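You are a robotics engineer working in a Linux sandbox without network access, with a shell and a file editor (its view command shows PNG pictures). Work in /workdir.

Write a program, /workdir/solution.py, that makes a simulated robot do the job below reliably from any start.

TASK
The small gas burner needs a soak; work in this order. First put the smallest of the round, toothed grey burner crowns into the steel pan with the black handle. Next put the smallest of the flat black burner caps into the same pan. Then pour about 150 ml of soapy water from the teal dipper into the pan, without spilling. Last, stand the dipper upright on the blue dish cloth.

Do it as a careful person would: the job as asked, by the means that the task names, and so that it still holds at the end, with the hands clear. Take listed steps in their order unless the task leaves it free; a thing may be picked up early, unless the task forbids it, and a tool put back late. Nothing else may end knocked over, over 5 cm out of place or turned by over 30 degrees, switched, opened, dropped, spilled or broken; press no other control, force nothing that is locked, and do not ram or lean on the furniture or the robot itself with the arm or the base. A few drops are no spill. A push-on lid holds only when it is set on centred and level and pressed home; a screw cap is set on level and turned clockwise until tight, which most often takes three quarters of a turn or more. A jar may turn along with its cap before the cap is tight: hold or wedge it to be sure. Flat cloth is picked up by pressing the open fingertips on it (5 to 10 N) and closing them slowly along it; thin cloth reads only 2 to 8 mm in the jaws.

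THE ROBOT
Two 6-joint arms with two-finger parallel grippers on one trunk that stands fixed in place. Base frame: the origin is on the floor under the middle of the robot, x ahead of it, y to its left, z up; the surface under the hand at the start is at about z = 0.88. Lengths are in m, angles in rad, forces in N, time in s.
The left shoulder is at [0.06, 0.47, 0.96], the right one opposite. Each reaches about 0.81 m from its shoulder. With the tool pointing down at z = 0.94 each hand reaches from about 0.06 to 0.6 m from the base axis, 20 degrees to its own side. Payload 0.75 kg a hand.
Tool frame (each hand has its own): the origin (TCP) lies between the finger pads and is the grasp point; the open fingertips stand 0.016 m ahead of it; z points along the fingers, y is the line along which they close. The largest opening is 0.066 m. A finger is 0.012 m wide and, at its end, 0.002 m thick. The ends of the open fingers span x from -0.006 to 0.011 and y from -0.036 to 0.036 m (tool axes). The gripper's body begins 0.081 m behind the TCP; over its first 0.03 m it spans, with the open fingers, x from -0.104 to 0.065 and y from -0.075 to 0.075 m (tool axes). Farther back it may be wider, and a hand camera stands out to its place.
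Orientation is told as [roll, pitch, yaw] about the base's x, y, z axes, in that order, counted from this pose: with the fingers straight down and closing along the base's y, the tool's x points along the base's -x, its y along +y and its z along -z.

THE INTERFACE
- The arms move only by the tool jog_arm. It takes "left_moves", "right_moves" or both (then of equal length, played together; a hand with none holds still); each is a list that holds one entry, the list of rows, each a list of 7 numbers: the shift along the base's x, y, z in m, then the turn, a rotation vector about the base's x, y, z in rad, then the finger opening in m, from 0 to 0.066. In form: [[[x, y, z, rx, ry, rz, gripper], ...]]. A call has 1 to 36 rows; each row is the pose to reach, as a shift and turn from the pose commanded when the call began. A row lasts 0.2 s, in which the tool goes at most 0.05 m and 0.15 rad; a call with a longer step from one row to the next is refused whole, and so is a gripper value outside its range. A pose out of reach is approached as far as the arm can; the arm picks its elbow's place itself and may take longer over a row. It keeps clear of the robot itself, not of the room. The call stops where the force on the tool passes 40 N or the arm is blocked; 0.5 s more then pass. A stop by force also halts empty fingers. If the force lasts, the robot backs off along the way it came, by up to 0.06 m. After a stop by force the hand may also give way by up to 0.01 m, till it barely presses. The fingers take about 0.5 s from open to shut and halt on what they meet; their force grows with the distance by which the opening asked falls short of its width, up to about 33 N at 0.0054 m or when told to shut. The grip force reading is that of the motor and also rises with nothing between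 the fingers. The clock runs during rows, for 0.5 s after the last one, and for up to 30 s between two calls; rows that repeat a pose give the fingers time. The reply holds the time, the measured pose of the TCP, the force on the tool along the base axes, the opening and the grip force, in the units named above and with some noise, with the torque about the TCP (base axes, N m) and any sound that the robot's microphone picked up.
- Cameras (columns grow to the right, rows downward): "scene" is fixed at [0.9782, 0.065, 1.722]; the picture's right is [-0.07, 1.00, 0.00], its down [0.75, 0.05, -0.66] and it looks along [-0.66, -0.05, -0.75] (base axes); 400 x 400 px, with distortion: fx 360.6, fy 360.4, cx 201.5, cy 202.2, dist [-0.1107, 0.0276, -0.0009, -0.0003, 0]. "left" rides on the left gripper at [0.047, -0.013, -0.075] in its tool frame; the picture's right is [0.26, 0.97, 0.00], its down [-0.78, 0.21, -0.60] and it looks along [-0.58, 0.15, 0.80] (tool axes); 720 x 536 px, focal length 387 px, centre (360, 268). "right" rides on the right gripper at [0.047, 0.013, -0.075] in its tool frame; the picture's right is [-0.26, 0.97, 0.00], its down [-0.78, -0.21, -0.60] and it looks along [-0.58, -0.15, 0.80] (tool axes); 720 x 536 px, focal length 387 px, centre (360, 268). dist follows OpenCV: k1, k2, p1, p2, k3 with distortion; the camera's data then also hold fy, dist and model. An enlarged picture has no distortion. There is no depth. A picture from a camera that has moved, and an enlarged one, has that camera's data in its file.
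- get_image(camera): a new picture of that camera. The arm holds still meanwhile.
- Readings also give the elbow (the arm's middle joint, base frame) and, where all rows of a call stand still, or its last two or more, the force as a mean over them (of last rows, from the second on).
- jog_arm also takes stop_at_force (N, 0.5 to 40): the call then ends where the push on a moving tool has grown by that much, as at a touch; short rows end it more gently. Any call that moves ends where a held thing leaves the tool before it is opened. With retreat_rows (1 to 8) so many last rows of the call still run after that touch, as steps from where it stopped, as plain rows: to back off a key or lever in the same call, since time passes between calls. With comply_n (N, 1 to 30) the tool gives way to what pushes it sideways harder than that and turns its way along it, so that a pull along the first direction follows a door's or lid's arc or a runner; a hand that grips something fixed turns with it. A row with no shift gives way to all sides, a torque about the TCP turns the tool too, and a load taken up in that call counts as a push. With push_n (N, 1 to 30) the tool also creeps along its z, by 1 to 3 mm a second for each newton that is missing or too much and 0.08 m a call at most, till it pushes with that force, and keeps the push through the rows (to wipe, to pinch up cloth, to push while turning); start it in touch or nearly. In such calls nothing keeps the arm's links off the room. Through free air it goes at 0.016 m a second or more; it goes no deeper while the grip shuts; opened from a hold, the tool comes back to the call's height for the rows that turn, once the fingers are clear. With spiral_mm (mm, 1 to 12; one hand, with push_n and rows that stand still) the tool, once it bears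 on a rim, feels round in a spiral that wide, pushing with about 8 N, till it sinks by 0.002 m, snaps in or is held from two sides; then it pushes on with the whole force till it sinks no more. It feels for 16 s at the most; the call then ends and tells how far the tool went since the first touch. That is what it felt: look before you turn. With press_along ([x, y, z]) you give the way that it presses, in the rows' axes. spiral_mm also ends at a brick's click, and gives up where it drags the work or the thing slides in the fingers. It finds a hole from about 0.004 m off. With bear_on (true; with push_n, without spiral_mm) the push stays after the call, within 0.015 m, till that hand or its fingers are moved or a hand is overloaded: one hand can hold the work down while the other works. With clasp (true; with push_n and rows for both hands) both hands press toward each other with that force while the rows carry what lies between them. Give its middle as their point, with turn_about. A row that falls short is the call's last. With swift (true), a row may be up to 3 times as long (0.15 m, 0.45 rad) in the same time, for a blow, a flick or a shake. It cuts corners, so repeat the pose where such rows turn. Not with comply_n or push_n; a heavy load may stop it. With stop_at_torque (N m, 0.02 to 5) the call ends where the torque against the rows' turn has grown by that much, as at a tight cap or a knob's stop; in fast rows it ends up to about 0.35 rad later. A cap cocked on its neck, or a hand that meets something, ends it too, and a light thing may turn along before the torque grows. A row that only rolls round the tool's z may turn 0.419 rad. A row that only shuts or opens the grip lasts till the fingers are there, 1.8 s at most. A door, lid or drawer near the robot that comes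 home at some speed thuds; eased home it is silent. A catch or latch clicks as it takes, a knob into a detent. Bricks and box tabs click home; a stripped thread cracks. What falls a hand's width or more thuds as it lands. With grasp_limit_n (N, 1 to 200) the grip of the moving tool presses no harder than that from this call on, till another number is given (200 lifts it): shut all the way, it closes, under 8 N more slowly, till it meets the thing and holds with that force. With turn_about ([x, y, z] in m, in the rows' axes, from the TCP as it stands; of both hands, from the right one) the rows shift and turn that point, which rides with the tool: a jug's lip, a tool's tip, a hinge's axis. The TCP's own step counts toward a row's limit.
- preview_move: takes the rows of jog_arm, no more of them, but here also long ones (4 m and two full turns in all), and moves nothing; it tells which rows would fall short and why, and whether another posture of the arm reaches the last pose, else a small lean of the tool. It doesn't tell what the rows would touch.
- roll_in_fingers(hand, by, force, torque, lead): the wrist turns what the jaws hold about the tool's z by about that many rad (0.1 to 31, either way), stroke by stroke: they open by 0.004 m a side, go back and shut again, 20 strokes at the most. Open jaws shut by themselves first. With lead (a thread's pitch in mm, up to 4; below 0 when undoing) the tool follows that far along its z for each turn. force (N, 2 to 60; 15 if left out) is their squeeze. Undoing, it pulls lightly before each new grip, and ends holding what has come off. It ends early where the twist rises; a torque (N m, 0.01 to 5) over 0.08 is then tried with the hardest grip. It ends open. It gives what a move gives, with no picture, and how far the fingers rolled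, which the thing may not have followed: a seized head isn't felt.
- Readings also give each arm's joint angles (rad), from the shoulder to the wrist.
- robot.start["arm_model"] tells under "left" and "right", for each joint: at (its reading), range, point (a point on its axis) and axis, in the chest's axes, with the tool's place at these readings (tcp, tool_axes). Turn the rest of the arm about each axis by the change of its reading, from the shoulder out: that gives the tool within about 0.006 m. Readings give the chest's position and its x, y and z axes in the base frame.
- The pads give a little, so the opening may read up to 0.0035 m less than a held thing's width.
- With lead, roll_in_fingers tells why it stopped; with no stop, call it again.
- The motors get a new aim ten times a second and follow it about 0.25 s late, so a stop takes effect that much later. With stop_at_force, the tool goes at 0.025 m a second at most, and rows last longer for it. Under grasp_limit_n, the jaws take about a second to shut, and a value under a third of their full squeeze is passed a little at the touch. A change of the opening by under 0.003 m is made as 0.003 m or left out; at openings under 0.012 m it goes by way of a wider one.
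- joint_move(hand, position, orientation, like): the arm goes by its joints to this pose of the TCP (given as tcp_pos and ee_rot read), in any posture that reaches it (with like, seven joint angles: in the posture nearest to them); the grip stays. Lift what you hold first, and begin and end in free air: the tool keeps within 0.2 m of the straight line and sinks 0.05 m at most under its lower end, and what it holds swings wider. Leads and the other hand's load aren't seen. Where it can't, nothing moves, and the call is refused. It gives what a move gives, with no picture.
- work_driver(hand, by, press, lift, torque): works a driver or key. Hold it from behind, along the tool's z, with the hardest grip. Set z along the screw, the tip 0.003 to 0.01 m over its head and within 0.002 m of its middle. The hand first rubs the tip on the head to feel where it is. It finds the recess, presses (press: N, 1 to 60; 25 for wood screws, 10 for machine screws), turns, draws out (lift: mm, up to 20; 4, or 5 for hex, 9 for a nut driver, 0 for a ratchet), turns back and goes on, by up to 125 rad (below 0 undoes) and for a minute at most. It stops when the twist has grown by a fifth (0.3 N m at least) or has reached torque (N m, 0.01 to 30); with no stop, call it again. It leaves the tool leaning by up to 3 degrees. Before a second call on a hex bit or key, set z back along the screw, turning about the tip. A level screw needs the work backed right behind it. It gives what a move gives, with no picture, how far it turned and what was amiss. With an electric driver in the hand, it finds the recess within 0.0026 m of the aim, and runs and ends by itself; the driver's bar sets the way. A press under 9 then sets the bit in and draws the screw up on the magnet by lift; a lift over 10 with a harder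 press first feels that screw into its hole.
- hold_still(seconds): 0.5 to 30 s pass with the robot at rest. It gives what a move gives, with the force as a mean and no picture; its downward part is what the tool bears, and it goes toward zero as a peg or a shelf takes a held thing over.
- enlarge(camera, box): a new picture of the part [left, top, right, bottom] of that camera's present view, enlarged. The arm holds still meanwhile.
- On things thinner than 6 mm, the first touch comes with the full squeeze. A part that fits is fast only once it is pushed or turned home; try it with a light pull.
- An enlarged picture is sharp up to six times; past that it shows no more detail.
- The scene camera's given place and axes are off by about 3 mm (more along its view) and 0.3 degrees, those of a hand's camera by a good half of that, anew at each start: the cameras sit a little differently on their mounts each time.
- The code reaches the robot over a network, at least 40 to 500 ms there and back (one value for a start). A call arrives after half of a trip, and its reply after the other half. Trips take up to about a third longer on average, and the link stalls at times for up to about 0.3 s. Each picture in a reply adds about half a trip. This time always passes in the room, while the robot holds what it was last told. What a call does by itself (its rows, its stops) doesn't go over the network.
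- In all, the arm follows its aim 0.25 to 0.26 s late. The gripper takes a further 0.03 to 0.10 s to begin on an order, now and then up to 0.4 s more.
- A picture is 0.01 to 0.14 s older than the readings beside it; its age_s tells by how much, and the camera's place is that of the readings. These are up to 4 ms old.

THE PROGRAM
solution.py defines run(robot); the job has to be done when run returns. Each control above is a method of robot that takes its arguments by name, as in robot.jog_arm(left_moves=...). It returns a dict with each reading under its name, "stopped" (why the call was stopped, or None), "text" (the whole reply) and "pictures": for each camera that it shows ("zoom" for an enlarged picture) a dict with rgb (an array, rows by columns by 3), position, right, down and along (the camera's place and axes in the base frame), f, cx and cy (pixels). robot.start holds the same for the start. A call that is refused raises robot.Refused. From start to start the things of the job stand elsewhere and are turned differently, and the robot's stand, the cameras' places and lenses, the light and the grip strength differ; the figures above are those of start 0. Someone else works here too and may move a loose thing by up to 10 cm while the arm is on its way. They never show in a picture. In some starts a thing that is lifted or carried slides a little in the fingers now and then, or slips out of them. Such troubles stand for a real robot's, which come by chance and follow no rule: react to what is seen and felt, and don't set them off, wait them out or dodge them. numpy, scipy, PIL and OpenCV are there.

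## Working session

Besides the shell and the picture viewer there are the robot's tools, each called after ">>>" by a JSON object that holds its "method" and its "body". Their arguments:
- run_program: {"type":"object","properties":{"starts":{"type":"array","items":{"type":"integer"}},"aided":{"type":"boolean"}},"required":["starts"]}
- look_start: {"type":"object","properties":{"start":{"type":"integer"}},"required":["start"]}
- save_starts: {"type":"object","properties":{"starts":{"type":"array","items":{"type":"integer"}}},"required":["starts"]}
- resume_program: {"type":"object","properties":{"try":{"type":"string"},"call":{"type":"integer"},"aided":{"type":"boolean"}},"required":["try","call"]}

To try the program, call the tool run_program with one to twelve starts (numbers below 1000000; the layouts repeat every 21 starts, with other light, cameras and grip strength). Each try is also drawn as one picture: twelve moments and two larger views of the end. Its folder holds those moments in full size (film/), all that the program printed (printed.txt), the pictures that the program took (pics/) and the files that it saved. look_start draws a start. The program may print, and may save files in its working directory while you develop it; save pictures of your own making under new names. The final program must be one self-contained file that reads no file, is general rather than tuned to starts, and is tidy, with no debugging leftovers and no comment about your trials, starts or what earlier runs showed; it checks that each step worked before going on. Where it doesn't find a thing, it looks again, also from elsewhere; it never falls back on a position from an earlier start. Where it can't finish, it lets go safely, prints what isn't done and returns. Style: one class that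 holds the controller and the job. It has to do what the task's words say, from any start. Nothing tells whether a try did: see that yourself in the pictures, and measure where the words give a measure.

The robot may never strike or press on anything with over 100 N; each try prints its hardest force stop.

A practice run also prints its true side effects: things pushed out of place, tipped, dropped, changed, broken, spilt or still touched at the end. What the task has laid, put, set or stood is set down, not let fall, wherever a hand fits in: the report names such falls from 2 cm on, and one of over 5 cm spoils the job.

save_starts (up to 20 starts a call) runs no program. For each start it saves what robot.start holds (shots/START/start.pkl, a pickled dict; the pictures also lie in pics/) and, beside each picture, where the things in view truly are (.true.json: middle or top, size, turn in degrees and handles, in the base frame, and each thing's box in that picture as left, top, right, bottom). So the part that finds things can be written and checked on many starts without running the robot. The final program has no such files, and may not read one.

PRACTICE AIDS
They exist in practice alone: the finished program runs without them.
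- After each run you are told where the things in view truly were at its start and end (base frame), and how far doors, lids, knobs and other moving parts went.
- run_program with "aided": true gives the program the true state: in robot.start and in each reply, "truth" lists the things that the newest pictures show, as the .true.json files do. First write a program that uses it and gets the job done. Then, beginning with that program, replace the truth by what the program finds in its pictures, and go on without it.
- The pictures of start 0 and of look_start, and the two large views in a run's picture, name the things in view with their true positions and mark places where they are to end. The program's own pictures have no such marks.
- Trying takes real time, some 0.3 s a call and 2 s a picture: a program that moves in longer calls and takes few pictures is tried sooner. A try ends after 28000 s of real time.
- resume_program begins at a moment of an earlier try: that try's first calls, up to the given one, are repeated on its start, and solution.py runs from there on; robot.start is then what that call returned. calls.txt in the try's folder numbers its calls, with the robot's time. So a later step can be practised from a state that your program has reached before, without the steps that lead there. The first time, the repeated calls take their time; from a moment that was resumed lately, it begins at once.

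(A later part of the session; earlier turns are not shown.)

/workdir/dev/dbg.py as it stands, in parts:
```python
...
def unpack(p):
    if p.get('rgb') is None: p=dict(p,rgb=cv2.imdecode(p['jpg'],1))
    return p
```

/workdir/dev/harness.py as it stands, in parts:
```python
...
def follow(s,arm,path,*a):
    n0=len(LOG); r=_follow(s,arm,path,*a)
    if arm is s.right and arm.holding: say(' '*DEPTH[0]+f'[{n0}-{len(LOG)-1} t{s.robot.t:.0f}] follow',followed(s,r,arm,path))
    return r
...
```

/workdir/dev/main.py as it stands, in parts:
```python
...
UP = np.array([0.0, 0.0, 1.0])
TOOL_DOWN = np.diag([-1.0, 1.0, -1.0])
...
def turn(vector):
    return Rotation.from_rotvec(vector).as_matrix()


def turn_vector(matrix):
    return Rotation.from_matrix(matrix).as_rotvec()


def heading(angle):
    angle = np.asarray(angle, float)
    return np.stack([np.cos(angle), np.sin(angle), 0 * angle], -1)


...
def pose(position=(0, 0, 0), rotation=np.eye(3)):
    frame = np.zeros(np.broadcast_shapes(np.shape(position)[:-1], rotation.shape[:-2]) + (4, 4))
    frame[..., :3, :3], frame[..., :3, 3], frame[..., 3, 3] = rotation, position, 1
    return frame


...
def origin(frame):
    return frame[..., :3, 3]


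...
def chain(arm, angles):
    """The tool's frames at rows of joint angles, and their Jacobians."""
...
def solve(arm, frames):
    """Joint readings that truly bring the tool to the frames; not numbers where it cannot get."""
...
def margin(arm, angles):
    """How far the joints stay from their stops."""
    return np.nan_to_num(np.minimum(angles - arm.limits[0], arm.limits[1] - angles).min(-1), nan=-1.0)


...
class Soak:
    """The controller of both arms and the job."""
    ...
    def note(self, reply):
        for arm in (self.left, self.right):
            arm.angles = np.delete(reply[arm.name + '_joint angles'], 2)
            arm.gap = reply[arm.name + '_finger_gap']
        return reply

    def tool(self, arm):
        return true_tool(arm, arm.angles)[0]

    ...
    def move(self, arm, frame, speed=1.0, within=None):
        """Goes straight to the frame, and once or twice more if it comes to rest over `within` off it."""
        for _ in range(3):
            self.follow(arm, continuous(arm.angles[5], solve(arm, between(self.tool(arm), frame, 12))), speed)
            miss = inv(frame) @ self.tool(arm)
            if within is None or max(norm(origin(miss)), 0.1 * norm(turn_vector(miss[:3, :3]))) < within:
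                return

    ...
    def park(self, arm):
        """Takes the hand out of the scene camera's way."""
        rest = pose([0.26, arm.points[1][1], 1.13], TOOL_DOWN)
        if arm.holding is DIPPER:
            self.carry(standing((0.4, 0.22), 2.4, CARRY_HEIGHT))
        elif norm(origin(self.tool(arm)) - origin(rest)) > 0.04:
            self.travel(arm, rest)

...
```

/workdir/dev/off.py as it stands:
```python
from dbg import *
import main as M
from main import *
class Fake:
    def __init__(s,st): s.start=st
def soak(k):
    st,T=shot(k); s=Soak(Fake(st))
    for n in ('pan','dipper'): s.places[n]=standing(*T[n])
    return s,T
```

```bash
cd /workdir/dev; cat > t25.py <<'EOF'
from off import *
import sys,glob
np.set_printoptions(precision=1,suppress=True,linewidth=200)
def readpose(o,a): return pose(o[a+'_tcp_pos'],Rotation.from_euler('xyz',o[a+'_ee_rot']).as_matrix()@TOOL_DOWN)
def load(d,a):
    L=pickle.load(open(d+'/log.pkl','rb'))
    st=dict(L[0][2]); st['pictures']={k:unpack(v) for k,v in st['pictures'].items()}
    s=Soak(Fake(st)); arm=getattr(s,a); C0=readpose(st,a); calls=[]
    for n,(name,k,o) in enumerate(L):
        if name=='jog_arm' and a+'_moves' in k:
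            calls.append((n,np.array(k[a+'_moves'][0]),np.delete(o[a+'_joint angles'],2),readpose(o,a),bool(o['stopped']),'out of reach' in o['text'],o[a+'_grip_force']>10))
    return arm,C0,calls
def ik(arm,F,q):
    q=q.copy()
    for _ in range(8):
        R,J=chain(arm,q); m=np.c_[origin(F)-origin(R),.2*turn_vector(F[:,:3,:3]@R[:,:3,:3].transpose(0,2,1))]
        q+=np.linalg.solve(J.transpose(0,2,1)@J+1e-7*np.eye(6),J.transpose(0,2,1)@m[...,None])[...,0]
    return q
def series(arm,C0,calls):
    C=C0; out=[]
    for n,rows,q,M,stop,far,held in calls:
        if stop or far: break
        C=pose(origin(C)+rows[-1,:3],turn(rows[-1,3:6])@C[:3,:3]); out.append(C)
    Q=np.array([c[2] for c in calls[:len(out)]]); return ik(arm,np.array(out),Q),Q
if __name__=='__main__':
  for d in sorted(sum([glob.glob(f'/workdir/runs/{p}*') for p in sys.argv[1:]],[])):
    for a in('right',):
        arm,C0,calls=load(d,a)
        def res(x,show=False):
            Qc,Q=series(arm,pose(origin(C0)+x[:3]*1e-3,turn(x[3:]*1e-3)@C0[:3,:3]),calls)
            dq=np.diff(Qc,axis=0); good=np.abs(np.diff(Q,axis=0))>.02; r=(Qc-Q)[1:]; out=[]; co=[]
            F=chain(arm,Q[1:])[0]; reach=norm((origin(F)-arm.points[1])[:,:2],axis=1)
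            for j in range(6):
                g=good[:,j]; A=np.c_[np.sign(dq[g,j])]
                if j==1: A=np.c_[A*reach[g,None]/.4,reach[g]/.4]
                if j in(2,4): A=np.c_[A,np.ones(g.sum())]
                c=np.linalg.lstsq(A,r[g,j],rcond=None)[0]; e=r[g,j]-A@c; out.append(e*1e3); co.append((c*1e3).round().tolist()+[f'sd{e.std()*1e3:.1f}'])
            if show: print('   ',len(Q),co)
            return np.concatenate(out)
        x=least_squares(res,np.zeros(6),loss='soft_l1',f_scale=3,diff_step=None,x_scale=1).x
        print(d[-11:],a,'start',(origin(C0)*1e3),turn_vector(C0[:3,:3]@TOOL_DOWN.T)*1e3,'-> cmd',origin(C0)*1e3+x[:3],turn_vector(turn(x[3:]*1e-3)@C0[:3,:3]@TOOL_DOWN.T)*1e3); res(np.zeros(6),True); res(x,True)
EOF
python3 t25.py 020 022_start51
```

```text
020_start40 right start [ 259.4 -129.3 1165.1] [-7.  7.  0.] -> cmd [ 258.2 -132.2 1173.8] [ 8.8 -3.7  0.8]
    58 [[2.0, 'sd6.7'], [14.0, -13.0, 'sd18.7'], [-4.0, 5.0, 'sd30.1'], [4.0, 'sd11.8'], [4.0, -14.0, 'sd23.9'], [2.0, 'sd10.9']]
    58 [[3.0, 'sd2.5'], [11.0, -22.0, 'sd12.4'], [4.0, -7.0, 'sd7.2'], [1.0, 'sd2.3'], [3.0, 2.0, 'sd4.9'], [2.0, 'sd3.1']]
020_start49 right start [ 300.9 -470.6 1158.2] [-2.  9.  2.] -> cmd [ 299.4 -470.4 1163. ] [-1.9 -5.1  2.6]
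    59 [[0.0, 'sd4.1'], [11.0, -19.0, 'sd19.2'], [-0.0, 6.0, 'sd19.0'], [3.0, 'sd9.4'], [3.0, -9.0, 'sd17.0'], [0.0, 'sd9.9']]
    59 [[3.0, 'sd1.7'], [10.0, -21.0, 'sd11.8'], [4.0, -9.0, 'sd6.9'], [1.0, 'sd2.0'], [2.0, 4.0, 'sd4.9'], [1.0, 'sd3.7']]
020_start50 right start [ 266.9 -115.4 1164.6] [-11.   5.   0.] -> cmd [ 267.1 -118.  1171.6] [ 6.7 -6.8 -1.8]
    49 [[2.0, 'sd8.3'], [17.0, -13.0, 'sd17.8'], [5.0, 0.0, 'sd24.7'], [6.0, 'sd14.6'], [8.0, -12.0, 'sd23.1'], [2.0, 'sd12.0']]
    49 [[1.0, 'sd1.8'], [12.0, -21.0, 'sd13.1'], [6.0, -9.0, 'sd4.7'], [2.0, 'sd2.8'], [4.0, -4.0, 'sd4.4'], [1.0, 'sd3.4']]
020_start51 right start [ 258.6 -131.7 1165.2] [-11.   5.   0.] -> cmd [ 257.  -134.4 1173.4] [ 6.4 -4.7  0.6]
    53 [[2.0, 'sd7.7'], [15.0, -9.0, 'sd14.6'], [8.0, -1.0, 'sd23.2'], [3.0, 'sd12.0'], [5.0, -13.0, 'sd23.2'], [3.0, 'sd10.3']]
    53 [[2.0, 'sd1.3'], [10.0, -20.0, 'sd11.8'], [5.0, -8.0, 'sd5.1'], [1.0, 'sd2.4'], [3.0, 3.0, 'sd3.6'], [2.0, 'sd3.3']]
020_start52 right start [ 296.6 -193.6 1165.5] [-9.  6.  2.] -> cmd [ 294.9 -195.2 1173.2] [ 4.6 -6.8  0.3]
    55 [[1.0, 'sd7.6'], [11.0, -10.0, 'sd19.1'], [5.0, 1.0, 'sd16.7'], [6.0, 'sd12.8'], [4.0, -15.0, 'sd18.5'], [4.0, 'sd11.0']]
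    55 [[2.0, 'sd1.3'], [9.0, -19.0, 'sd11.8'], [6.0, -10.0, 'sd5.2'], [2.0, 'sd2.3'], [3.0, 4.0, 'sd3.6'], [2.0, 'sd3.5']]
020_start53 right start [ 302.3 -185.5 1165.4] [-8.  5.  0.] -> cmd [ 300.  -187.1 1173.2] [ 6.2 -7.1  0.9]
    50 [[-0.0, 'sd7.4'], [13.0, -11.0, 'sd21.3'], [1.0, 2.0, 'sd23.0'], [8.0, 'sd12.1'], [4.0, -10.0, 'sd18.3'], [3.0, 'sd11.6']]
    50 [[3.0, 'sd2.2'], [12.0, -24.0, 'sd10.7'], [5.0, -6.0, 'sd7.6'], [3.0, 'sd2.8'], [3.0, 2.0, 'sd4.5'], [3.0, 'sd3.6']]
020_start54 right start [ 283.5 -212.7 1166.4] [-7.  4.  2.] -> cmd [ 282.6 -213.7 1174.6] [ 4.  -7.8  1.8]
    52 [[0.0, 'sd5.7'], [13.0, -11.0, 'sd19.2'], [2.0, -2.0, 'sd12.6'], [5.0, 'sd14.1'], [1.0, -8.0, 'sd10.4'], [2.0, 'sd10.5']]
    52 [[1.0, 'sd2.1'], [12.0, -20.0, 'sd14.4'], [5.0, -15.0, 'sd7.4'], [2.0, 'sd2.9'], [2.0, 7.0, 'sd4.9'], [2.0, 'sd2.9']]
020_start55 right start [ 254.2 -141.4 1165.9] [-7.  5.  0.] -> cmd [ 251.9 -144.5 1175.3] [ 9.2 -4.2 -1.2]
    41 [[4.0, 'sd6.7'], [13.0, -8.0, 'sd23.0'], [7.0, -7.0, 'sd24.8'], [5.0, 'sd10.8'], [4.0, -6.0, 'sd18.6'], [1.0, 'sd10.1']]
    41 [[2.0, 'sd1.5'], [12.0, -25.0, 'sd12.3'], [6.0, -9.0, 'sd4.5'], [-0.0, 'sd1.7'], [2.0, 5.0, 'sd3.6'], [2.0, 'sd3.2']]
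022_start51 right start [ 258.6 -131.7 1165.2] [-11.   5.   0.] -> cmd [ 257.2 -134.6 1172.9] [ 6.6 -3.2  1.1]
    49 [[1.0, 'sd8.4'], [13.0, -9.0, 'sd17.8'], [11.0, -0.0, 'sd20.9'], [2.0, 'sd13.4'], [6.0, -18.0, 'sd23.4'], [-0.0, 'sd9.3']]
    49 [[2.0, 'sd1.5'], [10.0, -21.0, 'sd11.8'], [4.0, -6.0, 'sd5.8'], [2.0, 'sd2.9'], [1.0, 1.0, 'sd4.9'], [2.0, 'sd2.6']]
```

```bash
cd /workdir/dev; cat > t26.py <<'EOF'
from t25 import *
import os
# cache: per run/arm, commanded joint rows + jacobian wrt C0 offset
def full(arm,C0,calls):
    C=C0; Fs=[];Q0=[];ends=[];resets=[]; fresh=True
    prev=None
    for n,rows,q,M,stop,far,held in calls:
        if stop or far: break
        F=pose(origin(C)+rows[:,:3],turn(rows[:,3:6])@C[:3,:3]); C=F[-1]
        Fs.append(F); ends.append((n,sum(map(len,Fs))-1,q,held))
    return np.vstack(Fs),ends
data=[]
for d in sorted(sum([glob.glob(f'/workdir/runs/{p}*') for p in ('017','020','022','018','019')],[])):
    for a in('right','left'):
        arm,C0,calls=load(d,a)
        if len(calls)<10: continue
        F,ends=full(arm,C0,calls)
        q=arm.asked.copy(); Q=[]
        for f in F: q=ik(arm,f[None],q[None])[0]; Q.append(q)
        Q=np.array(Q); G=[]
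        for i in range(6):
            x=np.eye(6)[i]*1e-3
            F2,_=full(arm,pose(origin(C0)+x[:3],turn(x[3:])@C0[:3,:3]),calls); G.append((ik(arm,F2,Q)-Q)/1e-3)
        J0=chain(arm,arm.asked[None])[1][0]*np.array([1,1,1,5,5,5])[:,None]
        data.append(dict(run=d[-11:],arm=arm,Q=Q,G=np.einsum('inj,ik->njk',np.array(G),J0),ends=ends,q0=arm.asked.copy()))
pickle.dump(data,open('/tmp/track.pkl','wb')); print(len(data))
print(data[0]['arm'].points, data[0]['arm'].axes, data[0]['arm'].home)
EOF
time python3 t26.py
```

```text
53
[[ 0.1 -0.5  0.9]
 [ 0.1 -0.5  1. ]
 [ 0.1 -0.3  1.2]
 [ 0.2 -0.2  1.3]
 [ 0.3 -0.1  1.4]
 [ 0.3 -0.1  1.3]] [[ 0.   0.   1. ]
 [-0.9  0.5  0. ]
 [-0.9  0.5  0. ]
 [ 0.4  0.8  0.5]
 [-0.9  0.5  0. ]
 [-0.  -0.  -1. ]] [1.  0.3 0.8 0.  2.1 1. ]
real	0m58.985s
user	0m57.929s
sys	0m0.585s
```

```bash
cd /workdir/dev; cat > t27.py <<'EOF'
from off import *
import sys
np.set_printoptions(precision=1,suppress=True,linewidth=200)
data=pickle.load(open('/tmp/track.pkl','rb'))
def levers(arm,Q):
    frame=pose(np.zeros((len(Q),3))); A=[];P=[]
    for axis,point,angle in zip(arm.axes,arm.points,(Q-arm.home).T):
        A.append(frame[:,:3,:3]@axis); P.append(frame[:,:3,:3]@point+origin(frame)); R=turn(angle[:,None]*axis); frame=frame@pose(point-R@point,R)
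    T=frame@arm.tool; A=np.stack(A,1);P=np.stack(P,1)
    pts=np.stack([P[:,2],P[:,4],origin(T)],1)
    lev=-np.cross(A[:,:,None],pts[:,None]-P[:,:,None])[...,2]   # n, joint, point: gravity torque direction
    lev[:,2:,0]=0; lev[:,3:,1]=0
    return lev,T,A,P
# simple: look at final-direction regressions with per-run x0
rows=[]
for i,D in enumerate(data):
    lev=levers(D['arm'],D['Q'])[0]; prev=D['q0']; s=0
    for n,e,q,held in D['ends']:
        Q=D['Q'][s:e+1]; 
        rows.append((i,s,e,prev,q,held and D['arm'].name=='left')); prev=q; s=e+1
    D['lev']=lev
N=len(rows); W=38
def pad(a): return np.concatenate([a,np.repeat(a[-1:],W-len(a),0)])
Q=np.array([pad(data[i]['Q'][s:e+1]) for i,s,e,*_ in rows]); G=np.array([pad(data[i]['G'][s:e+1]) for i,s,e,*_ in rows]); LV=np.array([pad(data[i]['lev'][s:e+1]) for i,s,e,*_ in rows])
I=np.array([r[0] for r in rows]); PREV=np.array([r[3] for r in rows]); END=np.array([r[4] for r in rows]); H=np.array([r[5] for r in rows])
def predict(p,X):
    a=p[:18].reshape(6,3)*1e-3; f0=p[18:24]*1e-3; f1=p[24:30]; 
    Qc=Q+np.einsum('nwjk,nk->nwj',G,X[I]*1e-3)
    sag=(LV*a).sum(-1)+H[:,None,None]*(LV[...,2]*p[30:36]*1e-3); f=f0+f1*np.abs(sag)+H[:,None,None]*p[36:42]*1e-3
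    q=PREV.copy()
    for w in range(W): q=np.clip(q,Qc[:,w]+sag[:,w]-f[:,w],Qc[:,w]+sag[:,w]+f[:,w])
    return q
p=np.r_[np.zeros(18),2,8,5,2,3,2,np.zeros(18)]; p[4]=50.;X=np.zeros((len(data),6)); X[:,1]=-19
for it in range(4):
    p=least_squares(lambda p:np.r_[((predict(p,X)-END)*1e3).ravel(),p*.01],p,loss='soft_l1',f_scale=2,max_nfev=8).x
    r=(predict(p,X)-END)*1e3; Js=[((predict(p,X+np.eye(6)[k])-END)*1e3-r) for k in range(6)]
    for i in range(len(data)):
        m=I==i; A=np.stack([J[m].ravel() for J in Js],1); w=1/np.sqrt(1+(r[m].ravel()/3)**2); X[i]-=np.linalg.solve((A.T*w)@A+.1*np.eye(6),(A.T*w)@r[m].ravel())
    r=(predict(p,X)-END)*1e3; print(it,'sd free',r[~H].std(0),'mad',np.median(np.abs(r[~H]),0)*1.48,'held',r[H].std(0))
print('sag\n',p[:18].reshape(6,3),'\nf0',p[18:24],'f1',p[24:30].round(2)*100,'load',p[30:36],'fl',p[36:42])
for i,D in enumerate(data[:14]): print(D['run'],D['arm'].name,X[i],r[I==i].std(0))
pickle.dump((p,X,r),open('/tmp/trackfit.pkl','wb'))
EOF
time python3 t27.py
```

```text
0 sd free [2.2 4.1 6.2 3.  4.6 3.5] mad [1.7 3.5 4.6 2.9 4.2 3.1] held [2.  5.3 4.4 8.2 5.  6.3]
1 sd free [2.1 3.8 5.8 2.9 4.4 3.4] mad [1.6 2.9 4.4 2.7 4.1 3. ] held [1.9 3.6 3.6 5.8 3.5 6.1]
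2 sd free [2.1 3.8 5.7 2.6 4.3 3.3] mad [1.7 2.8 4.4 2.4 3.9 3.1] held [1.9 3.5 3.5 3.9 3.4 6. ]
3 sd free [2.  3.7 5.6 2.5 4.2 3.3] mad [1.6 2.8 4.3 2.3 3.8 3. ] held [1.9 3.5 3.5 3.9 3.4 6. ]
sag
 [[  0.    0.    0. ]
 [  7.4  37.9  19.8]
 [  0.  -13.6  18.3]
 [ -0.   -0.   19.5]
 [  0.   -0.   14.9]
 [ -0.    0.   70.1]] 
f0 [2.6 6.1 6.2 1.8 3.7 2.8] f1 [   0.   45.   22.   15.   -9. 3644.] load [ -0.   27.1  13.1 122.9  62.4 126.1] fl [ 0.3 -1.1  0.   0.6  0.1  2.8]
017_start37 right [ -0.5 -20.6   1.   -0.6  -1.6  -0.1] [2.4 4.2 6.1 2.4 5.  3.5]
017_start37 left [  0.5 -26.1  13.4   1.3  -7.    2.3] [2.6 4.1 4.1 3.  3.2 4.5]
017_start40 right [  0.9 -16.3  -7.2  -1.1   3.6  -1. ] [1.6 4.6 7.6 2.3 4.6 3.1]
017_start42 right [  0.9 -17.3  -4.7  -0.    0.3  -0.2] [1.6 5.3 9.8 2.6 6.  2.8]
017_start42 left [ -0.2 -23.    7.9   3.1  -4.3   3.8] [1.9 3.2 3.4 3.3 3.7 4.9]
017_start44 right [  0.7 -17.7  -1.    0.5  -3.    2.1] [1.7 5.7 8.1 2.2 5.3 3.2]
017_start44 left [ -0.3 -27.2  15.2   3.1  -8.3   5.5] [2.6 4.2 4.  3.3 3.1 5.3]
017_start46 right [  1.5 -16.   -4.9  -0.2   2.1   1.3] [1.3 2.1 4.2 2.3 3.5 2.6]
017_start46 left [-3.9 -9.2 -4.6  0.4  2.9 -3.8] [1.7 3.3 3.4 3.7 3.2 5.5]
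017_start48 right [  1.1 -14.8 -13.5   0.1   6.7   1.2] [1.9 3.6 5.9 2.8 4.8 2.9]
017_start48 left [  1.4 -17.4  -1.    0.3   0.9   2.8] [1.8 3.4 2.6 3.1 2.9 4.5]
018_start37 left [  0.7 -27.6  16.7  -0.2  -9.1   3.7] [2.4 2.9 3.1 3.3 3.5 5. ]
018_start40 left [ -0.5 -20.2   2.    0.6   0.    0.8] [2.3 2.9 3.7 3.6 3.7 5.4]
018_start42 left [ -0.1 -22.6   7.1   2.1  -5.1   2.1] [2.1 2.9 2.2 3.8 1.9 3.2]
real	0m28.565s
user	0m32.355s
sys	0m0.202s
```

```bash
cd /workdir/dev; cat > exp5.py <<'EOF'


def experiment(s):
    r=s.robot
    for arm in (s.right,s.left):
        st=r.start
        o=r.joint_move(hand=arm.name,position=st[arm.name+'_tcp_pos'],orientation=st[arm.name+'_ee_rot'])
        print(arm.name,st[arm.name+'_tcp_pos'],st[arm.name+'_ee_rot'],st[arm.name+'_joint angles'],'->',o[arm.name+'_tcp_pos'],o[arm.name+'_ee_rot'],o[arm.name+'_joint angles'],o['time_s'],[l for l in o['text'].split('\n') if not l.startswith(('left_','right_','chest','time'))])
        s.note(o)
    rng=np.random.default_rng(1)
    for arm,sg in ((s.right,-1),(s.left,1)):
        s.park(arm)
        for i in range(22):
            for _ in range(50):
                b=sg*-rng.uniform(0,1.0); f=pose(arm.points[1]*[1,1,0]+heading(b)*rng.uniform(.3,.6)+UP*rng.uniform(1.03,1.12),turn(UP*b)@turn([0,-rng.uniform(0,.5),0])@turn(UP*rng.uniform(-2,2))@TOOL_DOWN)
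                if margin(arm,solve(arm,f))[0]>.1: break
            s.follow(arm,np.linspace(arm.angles,solve(arm,f)[0],12),1.4)
            s.move(arm,pose(rng.uniform(-.015,.015,3))@s.tool(arm),.4)
        s.park(arm)
EOF
cd ..; cat dev/main.py dev/harness.py dev/exp5.py > solution.py
```

```text
(no output)
```

>>> {"method": "run_program", "body": {"starts": [44,49,57,42], "aided": true}}

```text
start 44: the program ran to its end; ended at 209 s after 63 calls; force stops 3, the hardest at 40 N; side effects: none; picture: runs/023_start44/film.png
truly, at the start (base frame, m): small burner crown middle [0.28, -0.223, 0.89], turned -93.0 degrees; milk pan middle [0.515, -0.064, 0.929], turned 0.0 degrees; small burner cap middle [0.443, -0.236, 0.882], turned 179.0 degrees; water dipper middle [0.322, 0.261, 0.925], turned 97.0 degrees; dish cloth middle [0.628, 0.113, 0.881], its own corners [[0.521, 0.209, 0.881], [0.529, 0.013, 0.881], [0.728, 0.02, 0.881], [0.72, 0.217, 0.881]], 100% lying open
truly, at the end (base frame, m): small burner crown middle [0.28, -0.223, 0.89], turned -93.0 degrees; milk pan middle [0.515, -0.064, 0.929], turned 0.0 degrees; small burner cap middle [0.443, -0.236, 0.882], turned 179.0 degrees; water dipper middle [0.322, 0.261, 0.925], turned 97.0 degrees; dish cloth middle [0.628, 0.113, 0.881], its own corners [[0.521, 0.209, 0.881], [0.529, 0.013, 0.881], [0.728, 0.02, 0.881], [0.72, 0.217, 0.881]], 100% lying open; washing up bowl middle [0.685, 0.505, 0.955], turned 0.0 degrees; dish brush middle [0.68, 0.275, 0.9], turned -4.0 degrees; tub lid middle [0.95, 0.26, 0.968], turned -105.0 degrees; top drawer middle [0.467, 0.375, 0.756], slid to 0.0 (shut 0.0, open 0.475); washing-up liquid middle [0.99, 0.37, 0.983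], turned -78.0 degrees; vinegar bottle middle [0.99, 0.48, 0.996], turned -100.0 degrees; baking soda tub middle [0.95, 0.26, 0.925], turned -105.0 degrees; spoon middle [0.93, 0.16, 0.889], turned -15.0 degrees; wok burner ring middle [0.615, -0.528, 0.883], turned -90.0 degrees
truly, parts that move: top drawer slides from 0 (shut) to 475 (open) mm: 0 at the start, 0 to 0 on the way, 0 at the end
right [0.2534, -0.1411, 1.1659] [-0.009, 0.003, 0.0] [1.04, 0.166, 0.0, 0.997, -0.002, 1.99, 1.038] -> [0.2541, -0.1409, 1.165] [-0.011, 0.002, 0.0] [1.038, 0.168, 0.0, 0.997, -0.003, 1.99, 1.038] 1.0 []
left [0.2753, 0.0917, 1.1646] [0.01, 0.007, -0.004] [1.052, 0.45, 0.0, 0.557, 0.003, 2.147, 1.051] -> [0.2758, 0.0907, 1.1627] [0.014, 0.01, -0.002] [1.052, 0.456, 0.0, 0.557, 0.003, 2.147, 1.051] 2.0 []
^^^^^^^^^^^^^^^^^^^^^^^^^^^^^^^^^
  File "solution.py", line 1241, in follow
    n0=len(LOG); r=_follow(s,arm,path,*a)
                   ~~~~~~~^^^^^^^^^^^^^^^
  File "solution.py", line 480, in follow
    raise RuntimeError(f'the {arm.name} arm was stopped')
RuntimeError: the left arm was stopped

start 49: the program ran to its end; ended at 339 s after 103 calls; force stops 2, the hardest at 40 N; side effects: wash bowl was pushed out of place; picture: runs/023_start49/film.png
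truly, at the start (base frame, m): small burner crown middle [0.27, -0.095, 0.89], turned -129.0 degrees; milk pan middle [0.515, -0.013, 0.929], turned 0.0 degrees; small burner cap middle [0.417, -0.239, 0.882], turned -70.0 degrees; water dipper middle [0.361, 0.408, 0.925], turned 92.0 degrees; dish cloth middle [0.628, 0.163, 0.881], its own corners [[0.521, 0.26, 0.881], [0.529, 0.063, 0.881], [0.728, 0.07, 0.881], [0.72, 0.267, 0.881]], 100% lying open; wok burner ring middle [0.615, -0.478, 0.883], turned -90.0 degrees
truly, at the end (base frame, m): small burner crown middle [0.27, -0.095, 0.89], turned -129.0 degrees; milk pan middle [0.515, -0.013, 0.929], turned 0.0 degrees; small burner cap middle [0.417, -0.239, 0.882], turned -70.0 degrees; water dipper middle [0.361, 0.408, 0.925], turned 92.0 degrees; dish cloth middle [0.628, 0.163, 0.881], its own corners [[0.521, 0.26, 0.881], [0.529, 0.063, 0.881], [0.728, 0.07, 0.881], [0.72, 0.267, 0.881]], 100% lying open; wok burner ring middle [0.615, -0.478, 0.883], turned -90.0 degrees; top drawer middle [0.467, 0.425, 0.756], slid to 0.0 (shut 0.0, open 0.475)
truly, parts that move: medium burner knob turns from 0 (shut) to 270 (open) degrees: 0 at the start, 0 to 0 on the way, 0 at the end; top drawer slides from 0 (shut) to 475 (open) mm: 0 at the start, 0 to 0 on the way, 0 at the end; second drawer slides from 0 (shut) to 475 (open) mm: 0 at the start, 0 to 0 on the way, 0 at the end
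right [0.3009, -0.4706, 1.1582] [-0.002, 0.009, 0.002] [0.0, -0.333, 0.0, 1.583, -0.002, 1.902, -0.003] -> [0.3008, -0.4707, 1.1581] [-0.002, 0.009, 0.002] [0.0, -0.333, 0.0, 1.583, -0.002, 1.902, -0.003] 0.9 []
left [0.2677, 0.112, 1.1646] [0.011, 0.007, -0.002] [1.044, 0.316, 0.0, 0.78, 0.002, 2.059, 1.044] -> [0.2676, 0.1118, 1.1632] [0.015, 0.01, -0.002] [1.045, 0.318, 0.0, 0.78, 0.002, 2.063, 1.044] 1.8 []

start 57: the program ran to its end; ended at 332 s after 99 calls; force stops 0; side effects: none; picture: runs/023_start57/film.png
truly, at the start (base frame, m): small burner crown middle [0.31, -0.102, 0.89], turned -139.0 degrees; milk pan middle [0.515, 0.037, 0.929], turned 0.0 degrees; small burner cap middle [0.396, -0.192, 0.882], turned 18.0 degrees; water dipper middle [0.361, 0.264, 0.925], turned 174.0 degrees; dish cloth middle [0.628, 0.213, 0.881], its own corners [[0.521, 0.31, 0.881], [0.529, 0.113, 0.881], [0.728, 0.12, 0.881], [0.72, 0.317, 0.881]], 100% lying open; wok burner ring middle [0.615, -0.428, 0.883], turned -90.0 degrees
truly, at the end (base frame, m): small burner crown middle [0.31, -0.102, 0.89], turned -139.0 degrees; milk pan middle [0.515, 0.037, 0.929], turned 0.0 degrees; small burner cap middle [0.396, -0.192, 0.882], turned 18.0 degrees; water dipper middle [0.361, 0.264, 0.925], turned 174.0 degrees; dish cloth middle [0.628, 0.213, 0.881], its own corners [[0.521, 0.31, 0.881], [0.529, 0.113, 0.881], [0.728, 0.12, 0.881], [0.72, 0.317, 0.881]], 100% lying open; top drawer middle [0.467, 0.475, 0.756], slid to 0.0 (shut 0.0, open 0.475); wok burner ring middle [0.615, -0.428, 0.883], turned -90.0 degrees
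truly, parts that move: medium burner knob turns from 0 (shut) to 270 (open) degrees: 0 at the start, 0 to 0 on the way, 0 at the end; top drawer slides from 0 (shut) to 475 (open) mm: 0 at the start, 0 to 0 on the way, 0 at the end
right [0.3002, -0.4703, 1.1582] [-0.002, 0.007, -0.004] [0.0, -0.337, 0.0, 1.585, -0.002, 1.902, 0.002] -> [0.3002, -0.4705, 1.1581] [-0.002, 0.007, -0.004] [0.0, -0.337, 0.0, 1.585, -0.002, 1.902, 0.002] 0.9 []
left [0.3011, 0.1872, 1.1656] [0.007, 0.007, -0.002] [0.864, 0.124, 0.0, 1.052, 0.002, 1.974, 0.862] -> [0.3012, 0.1868, 1.1649] [0.007, 0.009, -0.002] [0.864, 0.126, 0.0, 1.054, 0.003, 1.972, 0.862] 1.8 []

start 42: the program ran to its end; ended at 347 s after 99 calls; force stops 0; side effects: wash bowl was pushed out of place; picture: runs/023_start42/film.png
truly, at the start (base frame, m): small burner crown middle [0.314, -0.317, 0.89], turned 63.0 degrees; milk pan middle [0.342, -0.009, 0.929], turned -171.0 degrees; small burner cap middle [0.344, -0.175, 0.882], turned -70.0 degrees; water dipper middle [0.38, 0.265, 0.925], turned 96.0 degrees; dish cloth middle [0.628, 0.113, 0.881], its own corners [[0.521, 0.209, 0.881], [0.529, 0.013, 0.881], [0.728, 0.02, 0.881], [0.72, 0.217, 0.881]], 100% lying open
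truly, at the end (base frame, m): small burner crown middle [0.314, -0.317, 0.89], turned 63.0 degrees; milk pan middle [0.342, -0.009, 0.929], turned -171.0 degrees; small burner cap middle [0.344, -0.175, 0.882], turned -70.0 degrees; water dipper middle [0.38, 0.265, 0.925], turned 96.0 degrees; dish cloth middle [0.628, 0.113, 0.881], its own corners [[0.521, 0.209, 0.881], [0.529, 0.013, 0.881], [0.728, 0.02, 0.881], [0.72, 0.217, 0.881]], 100% lying open; top drawer middle [0.467, 0.375, 0.756], slid to 0.0 (shut 0.0, open 0.475); wok burner ring middle [0.615, -0.528, 0.883], turned -90.0 degrees
truly, parts that move: top drawer slides from 0 (shut) to 475 (open) mm: 0 at the start, 0 to 0 on the way, 0 at the end; second drawer slides from 0 (shut) to 475 (open) mm: 0 at the start, 0 to 0 on the way, 0 at the end
right [0.2696, -0.1076, 1.1646] [-0.011, 0.005, 0.0] [1.045, 0.342, 0.0, 0.735, 0.0, 2.077, 1.045] -> [0.27, -0.1072, 1.1625] [-0.016, 0.009, 0.0] [1.047, 0.344, 0.0, 0.742, 0.0, 2.073, 1.045] 0.9 []
left [0.2657, 0.116, 1.1653] [0.009, 0.007, -0.002] [1.044, 0.293, 0.0, 0.812, 0.003, 2.049, 1.042] -> [0.266, 0.1157, 1.1645] [0.012, 0.009, -0.002] [1.044, 0.295, 0.0, 0.81, 0.003, 2.051, 1.042] 2.0 []
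```

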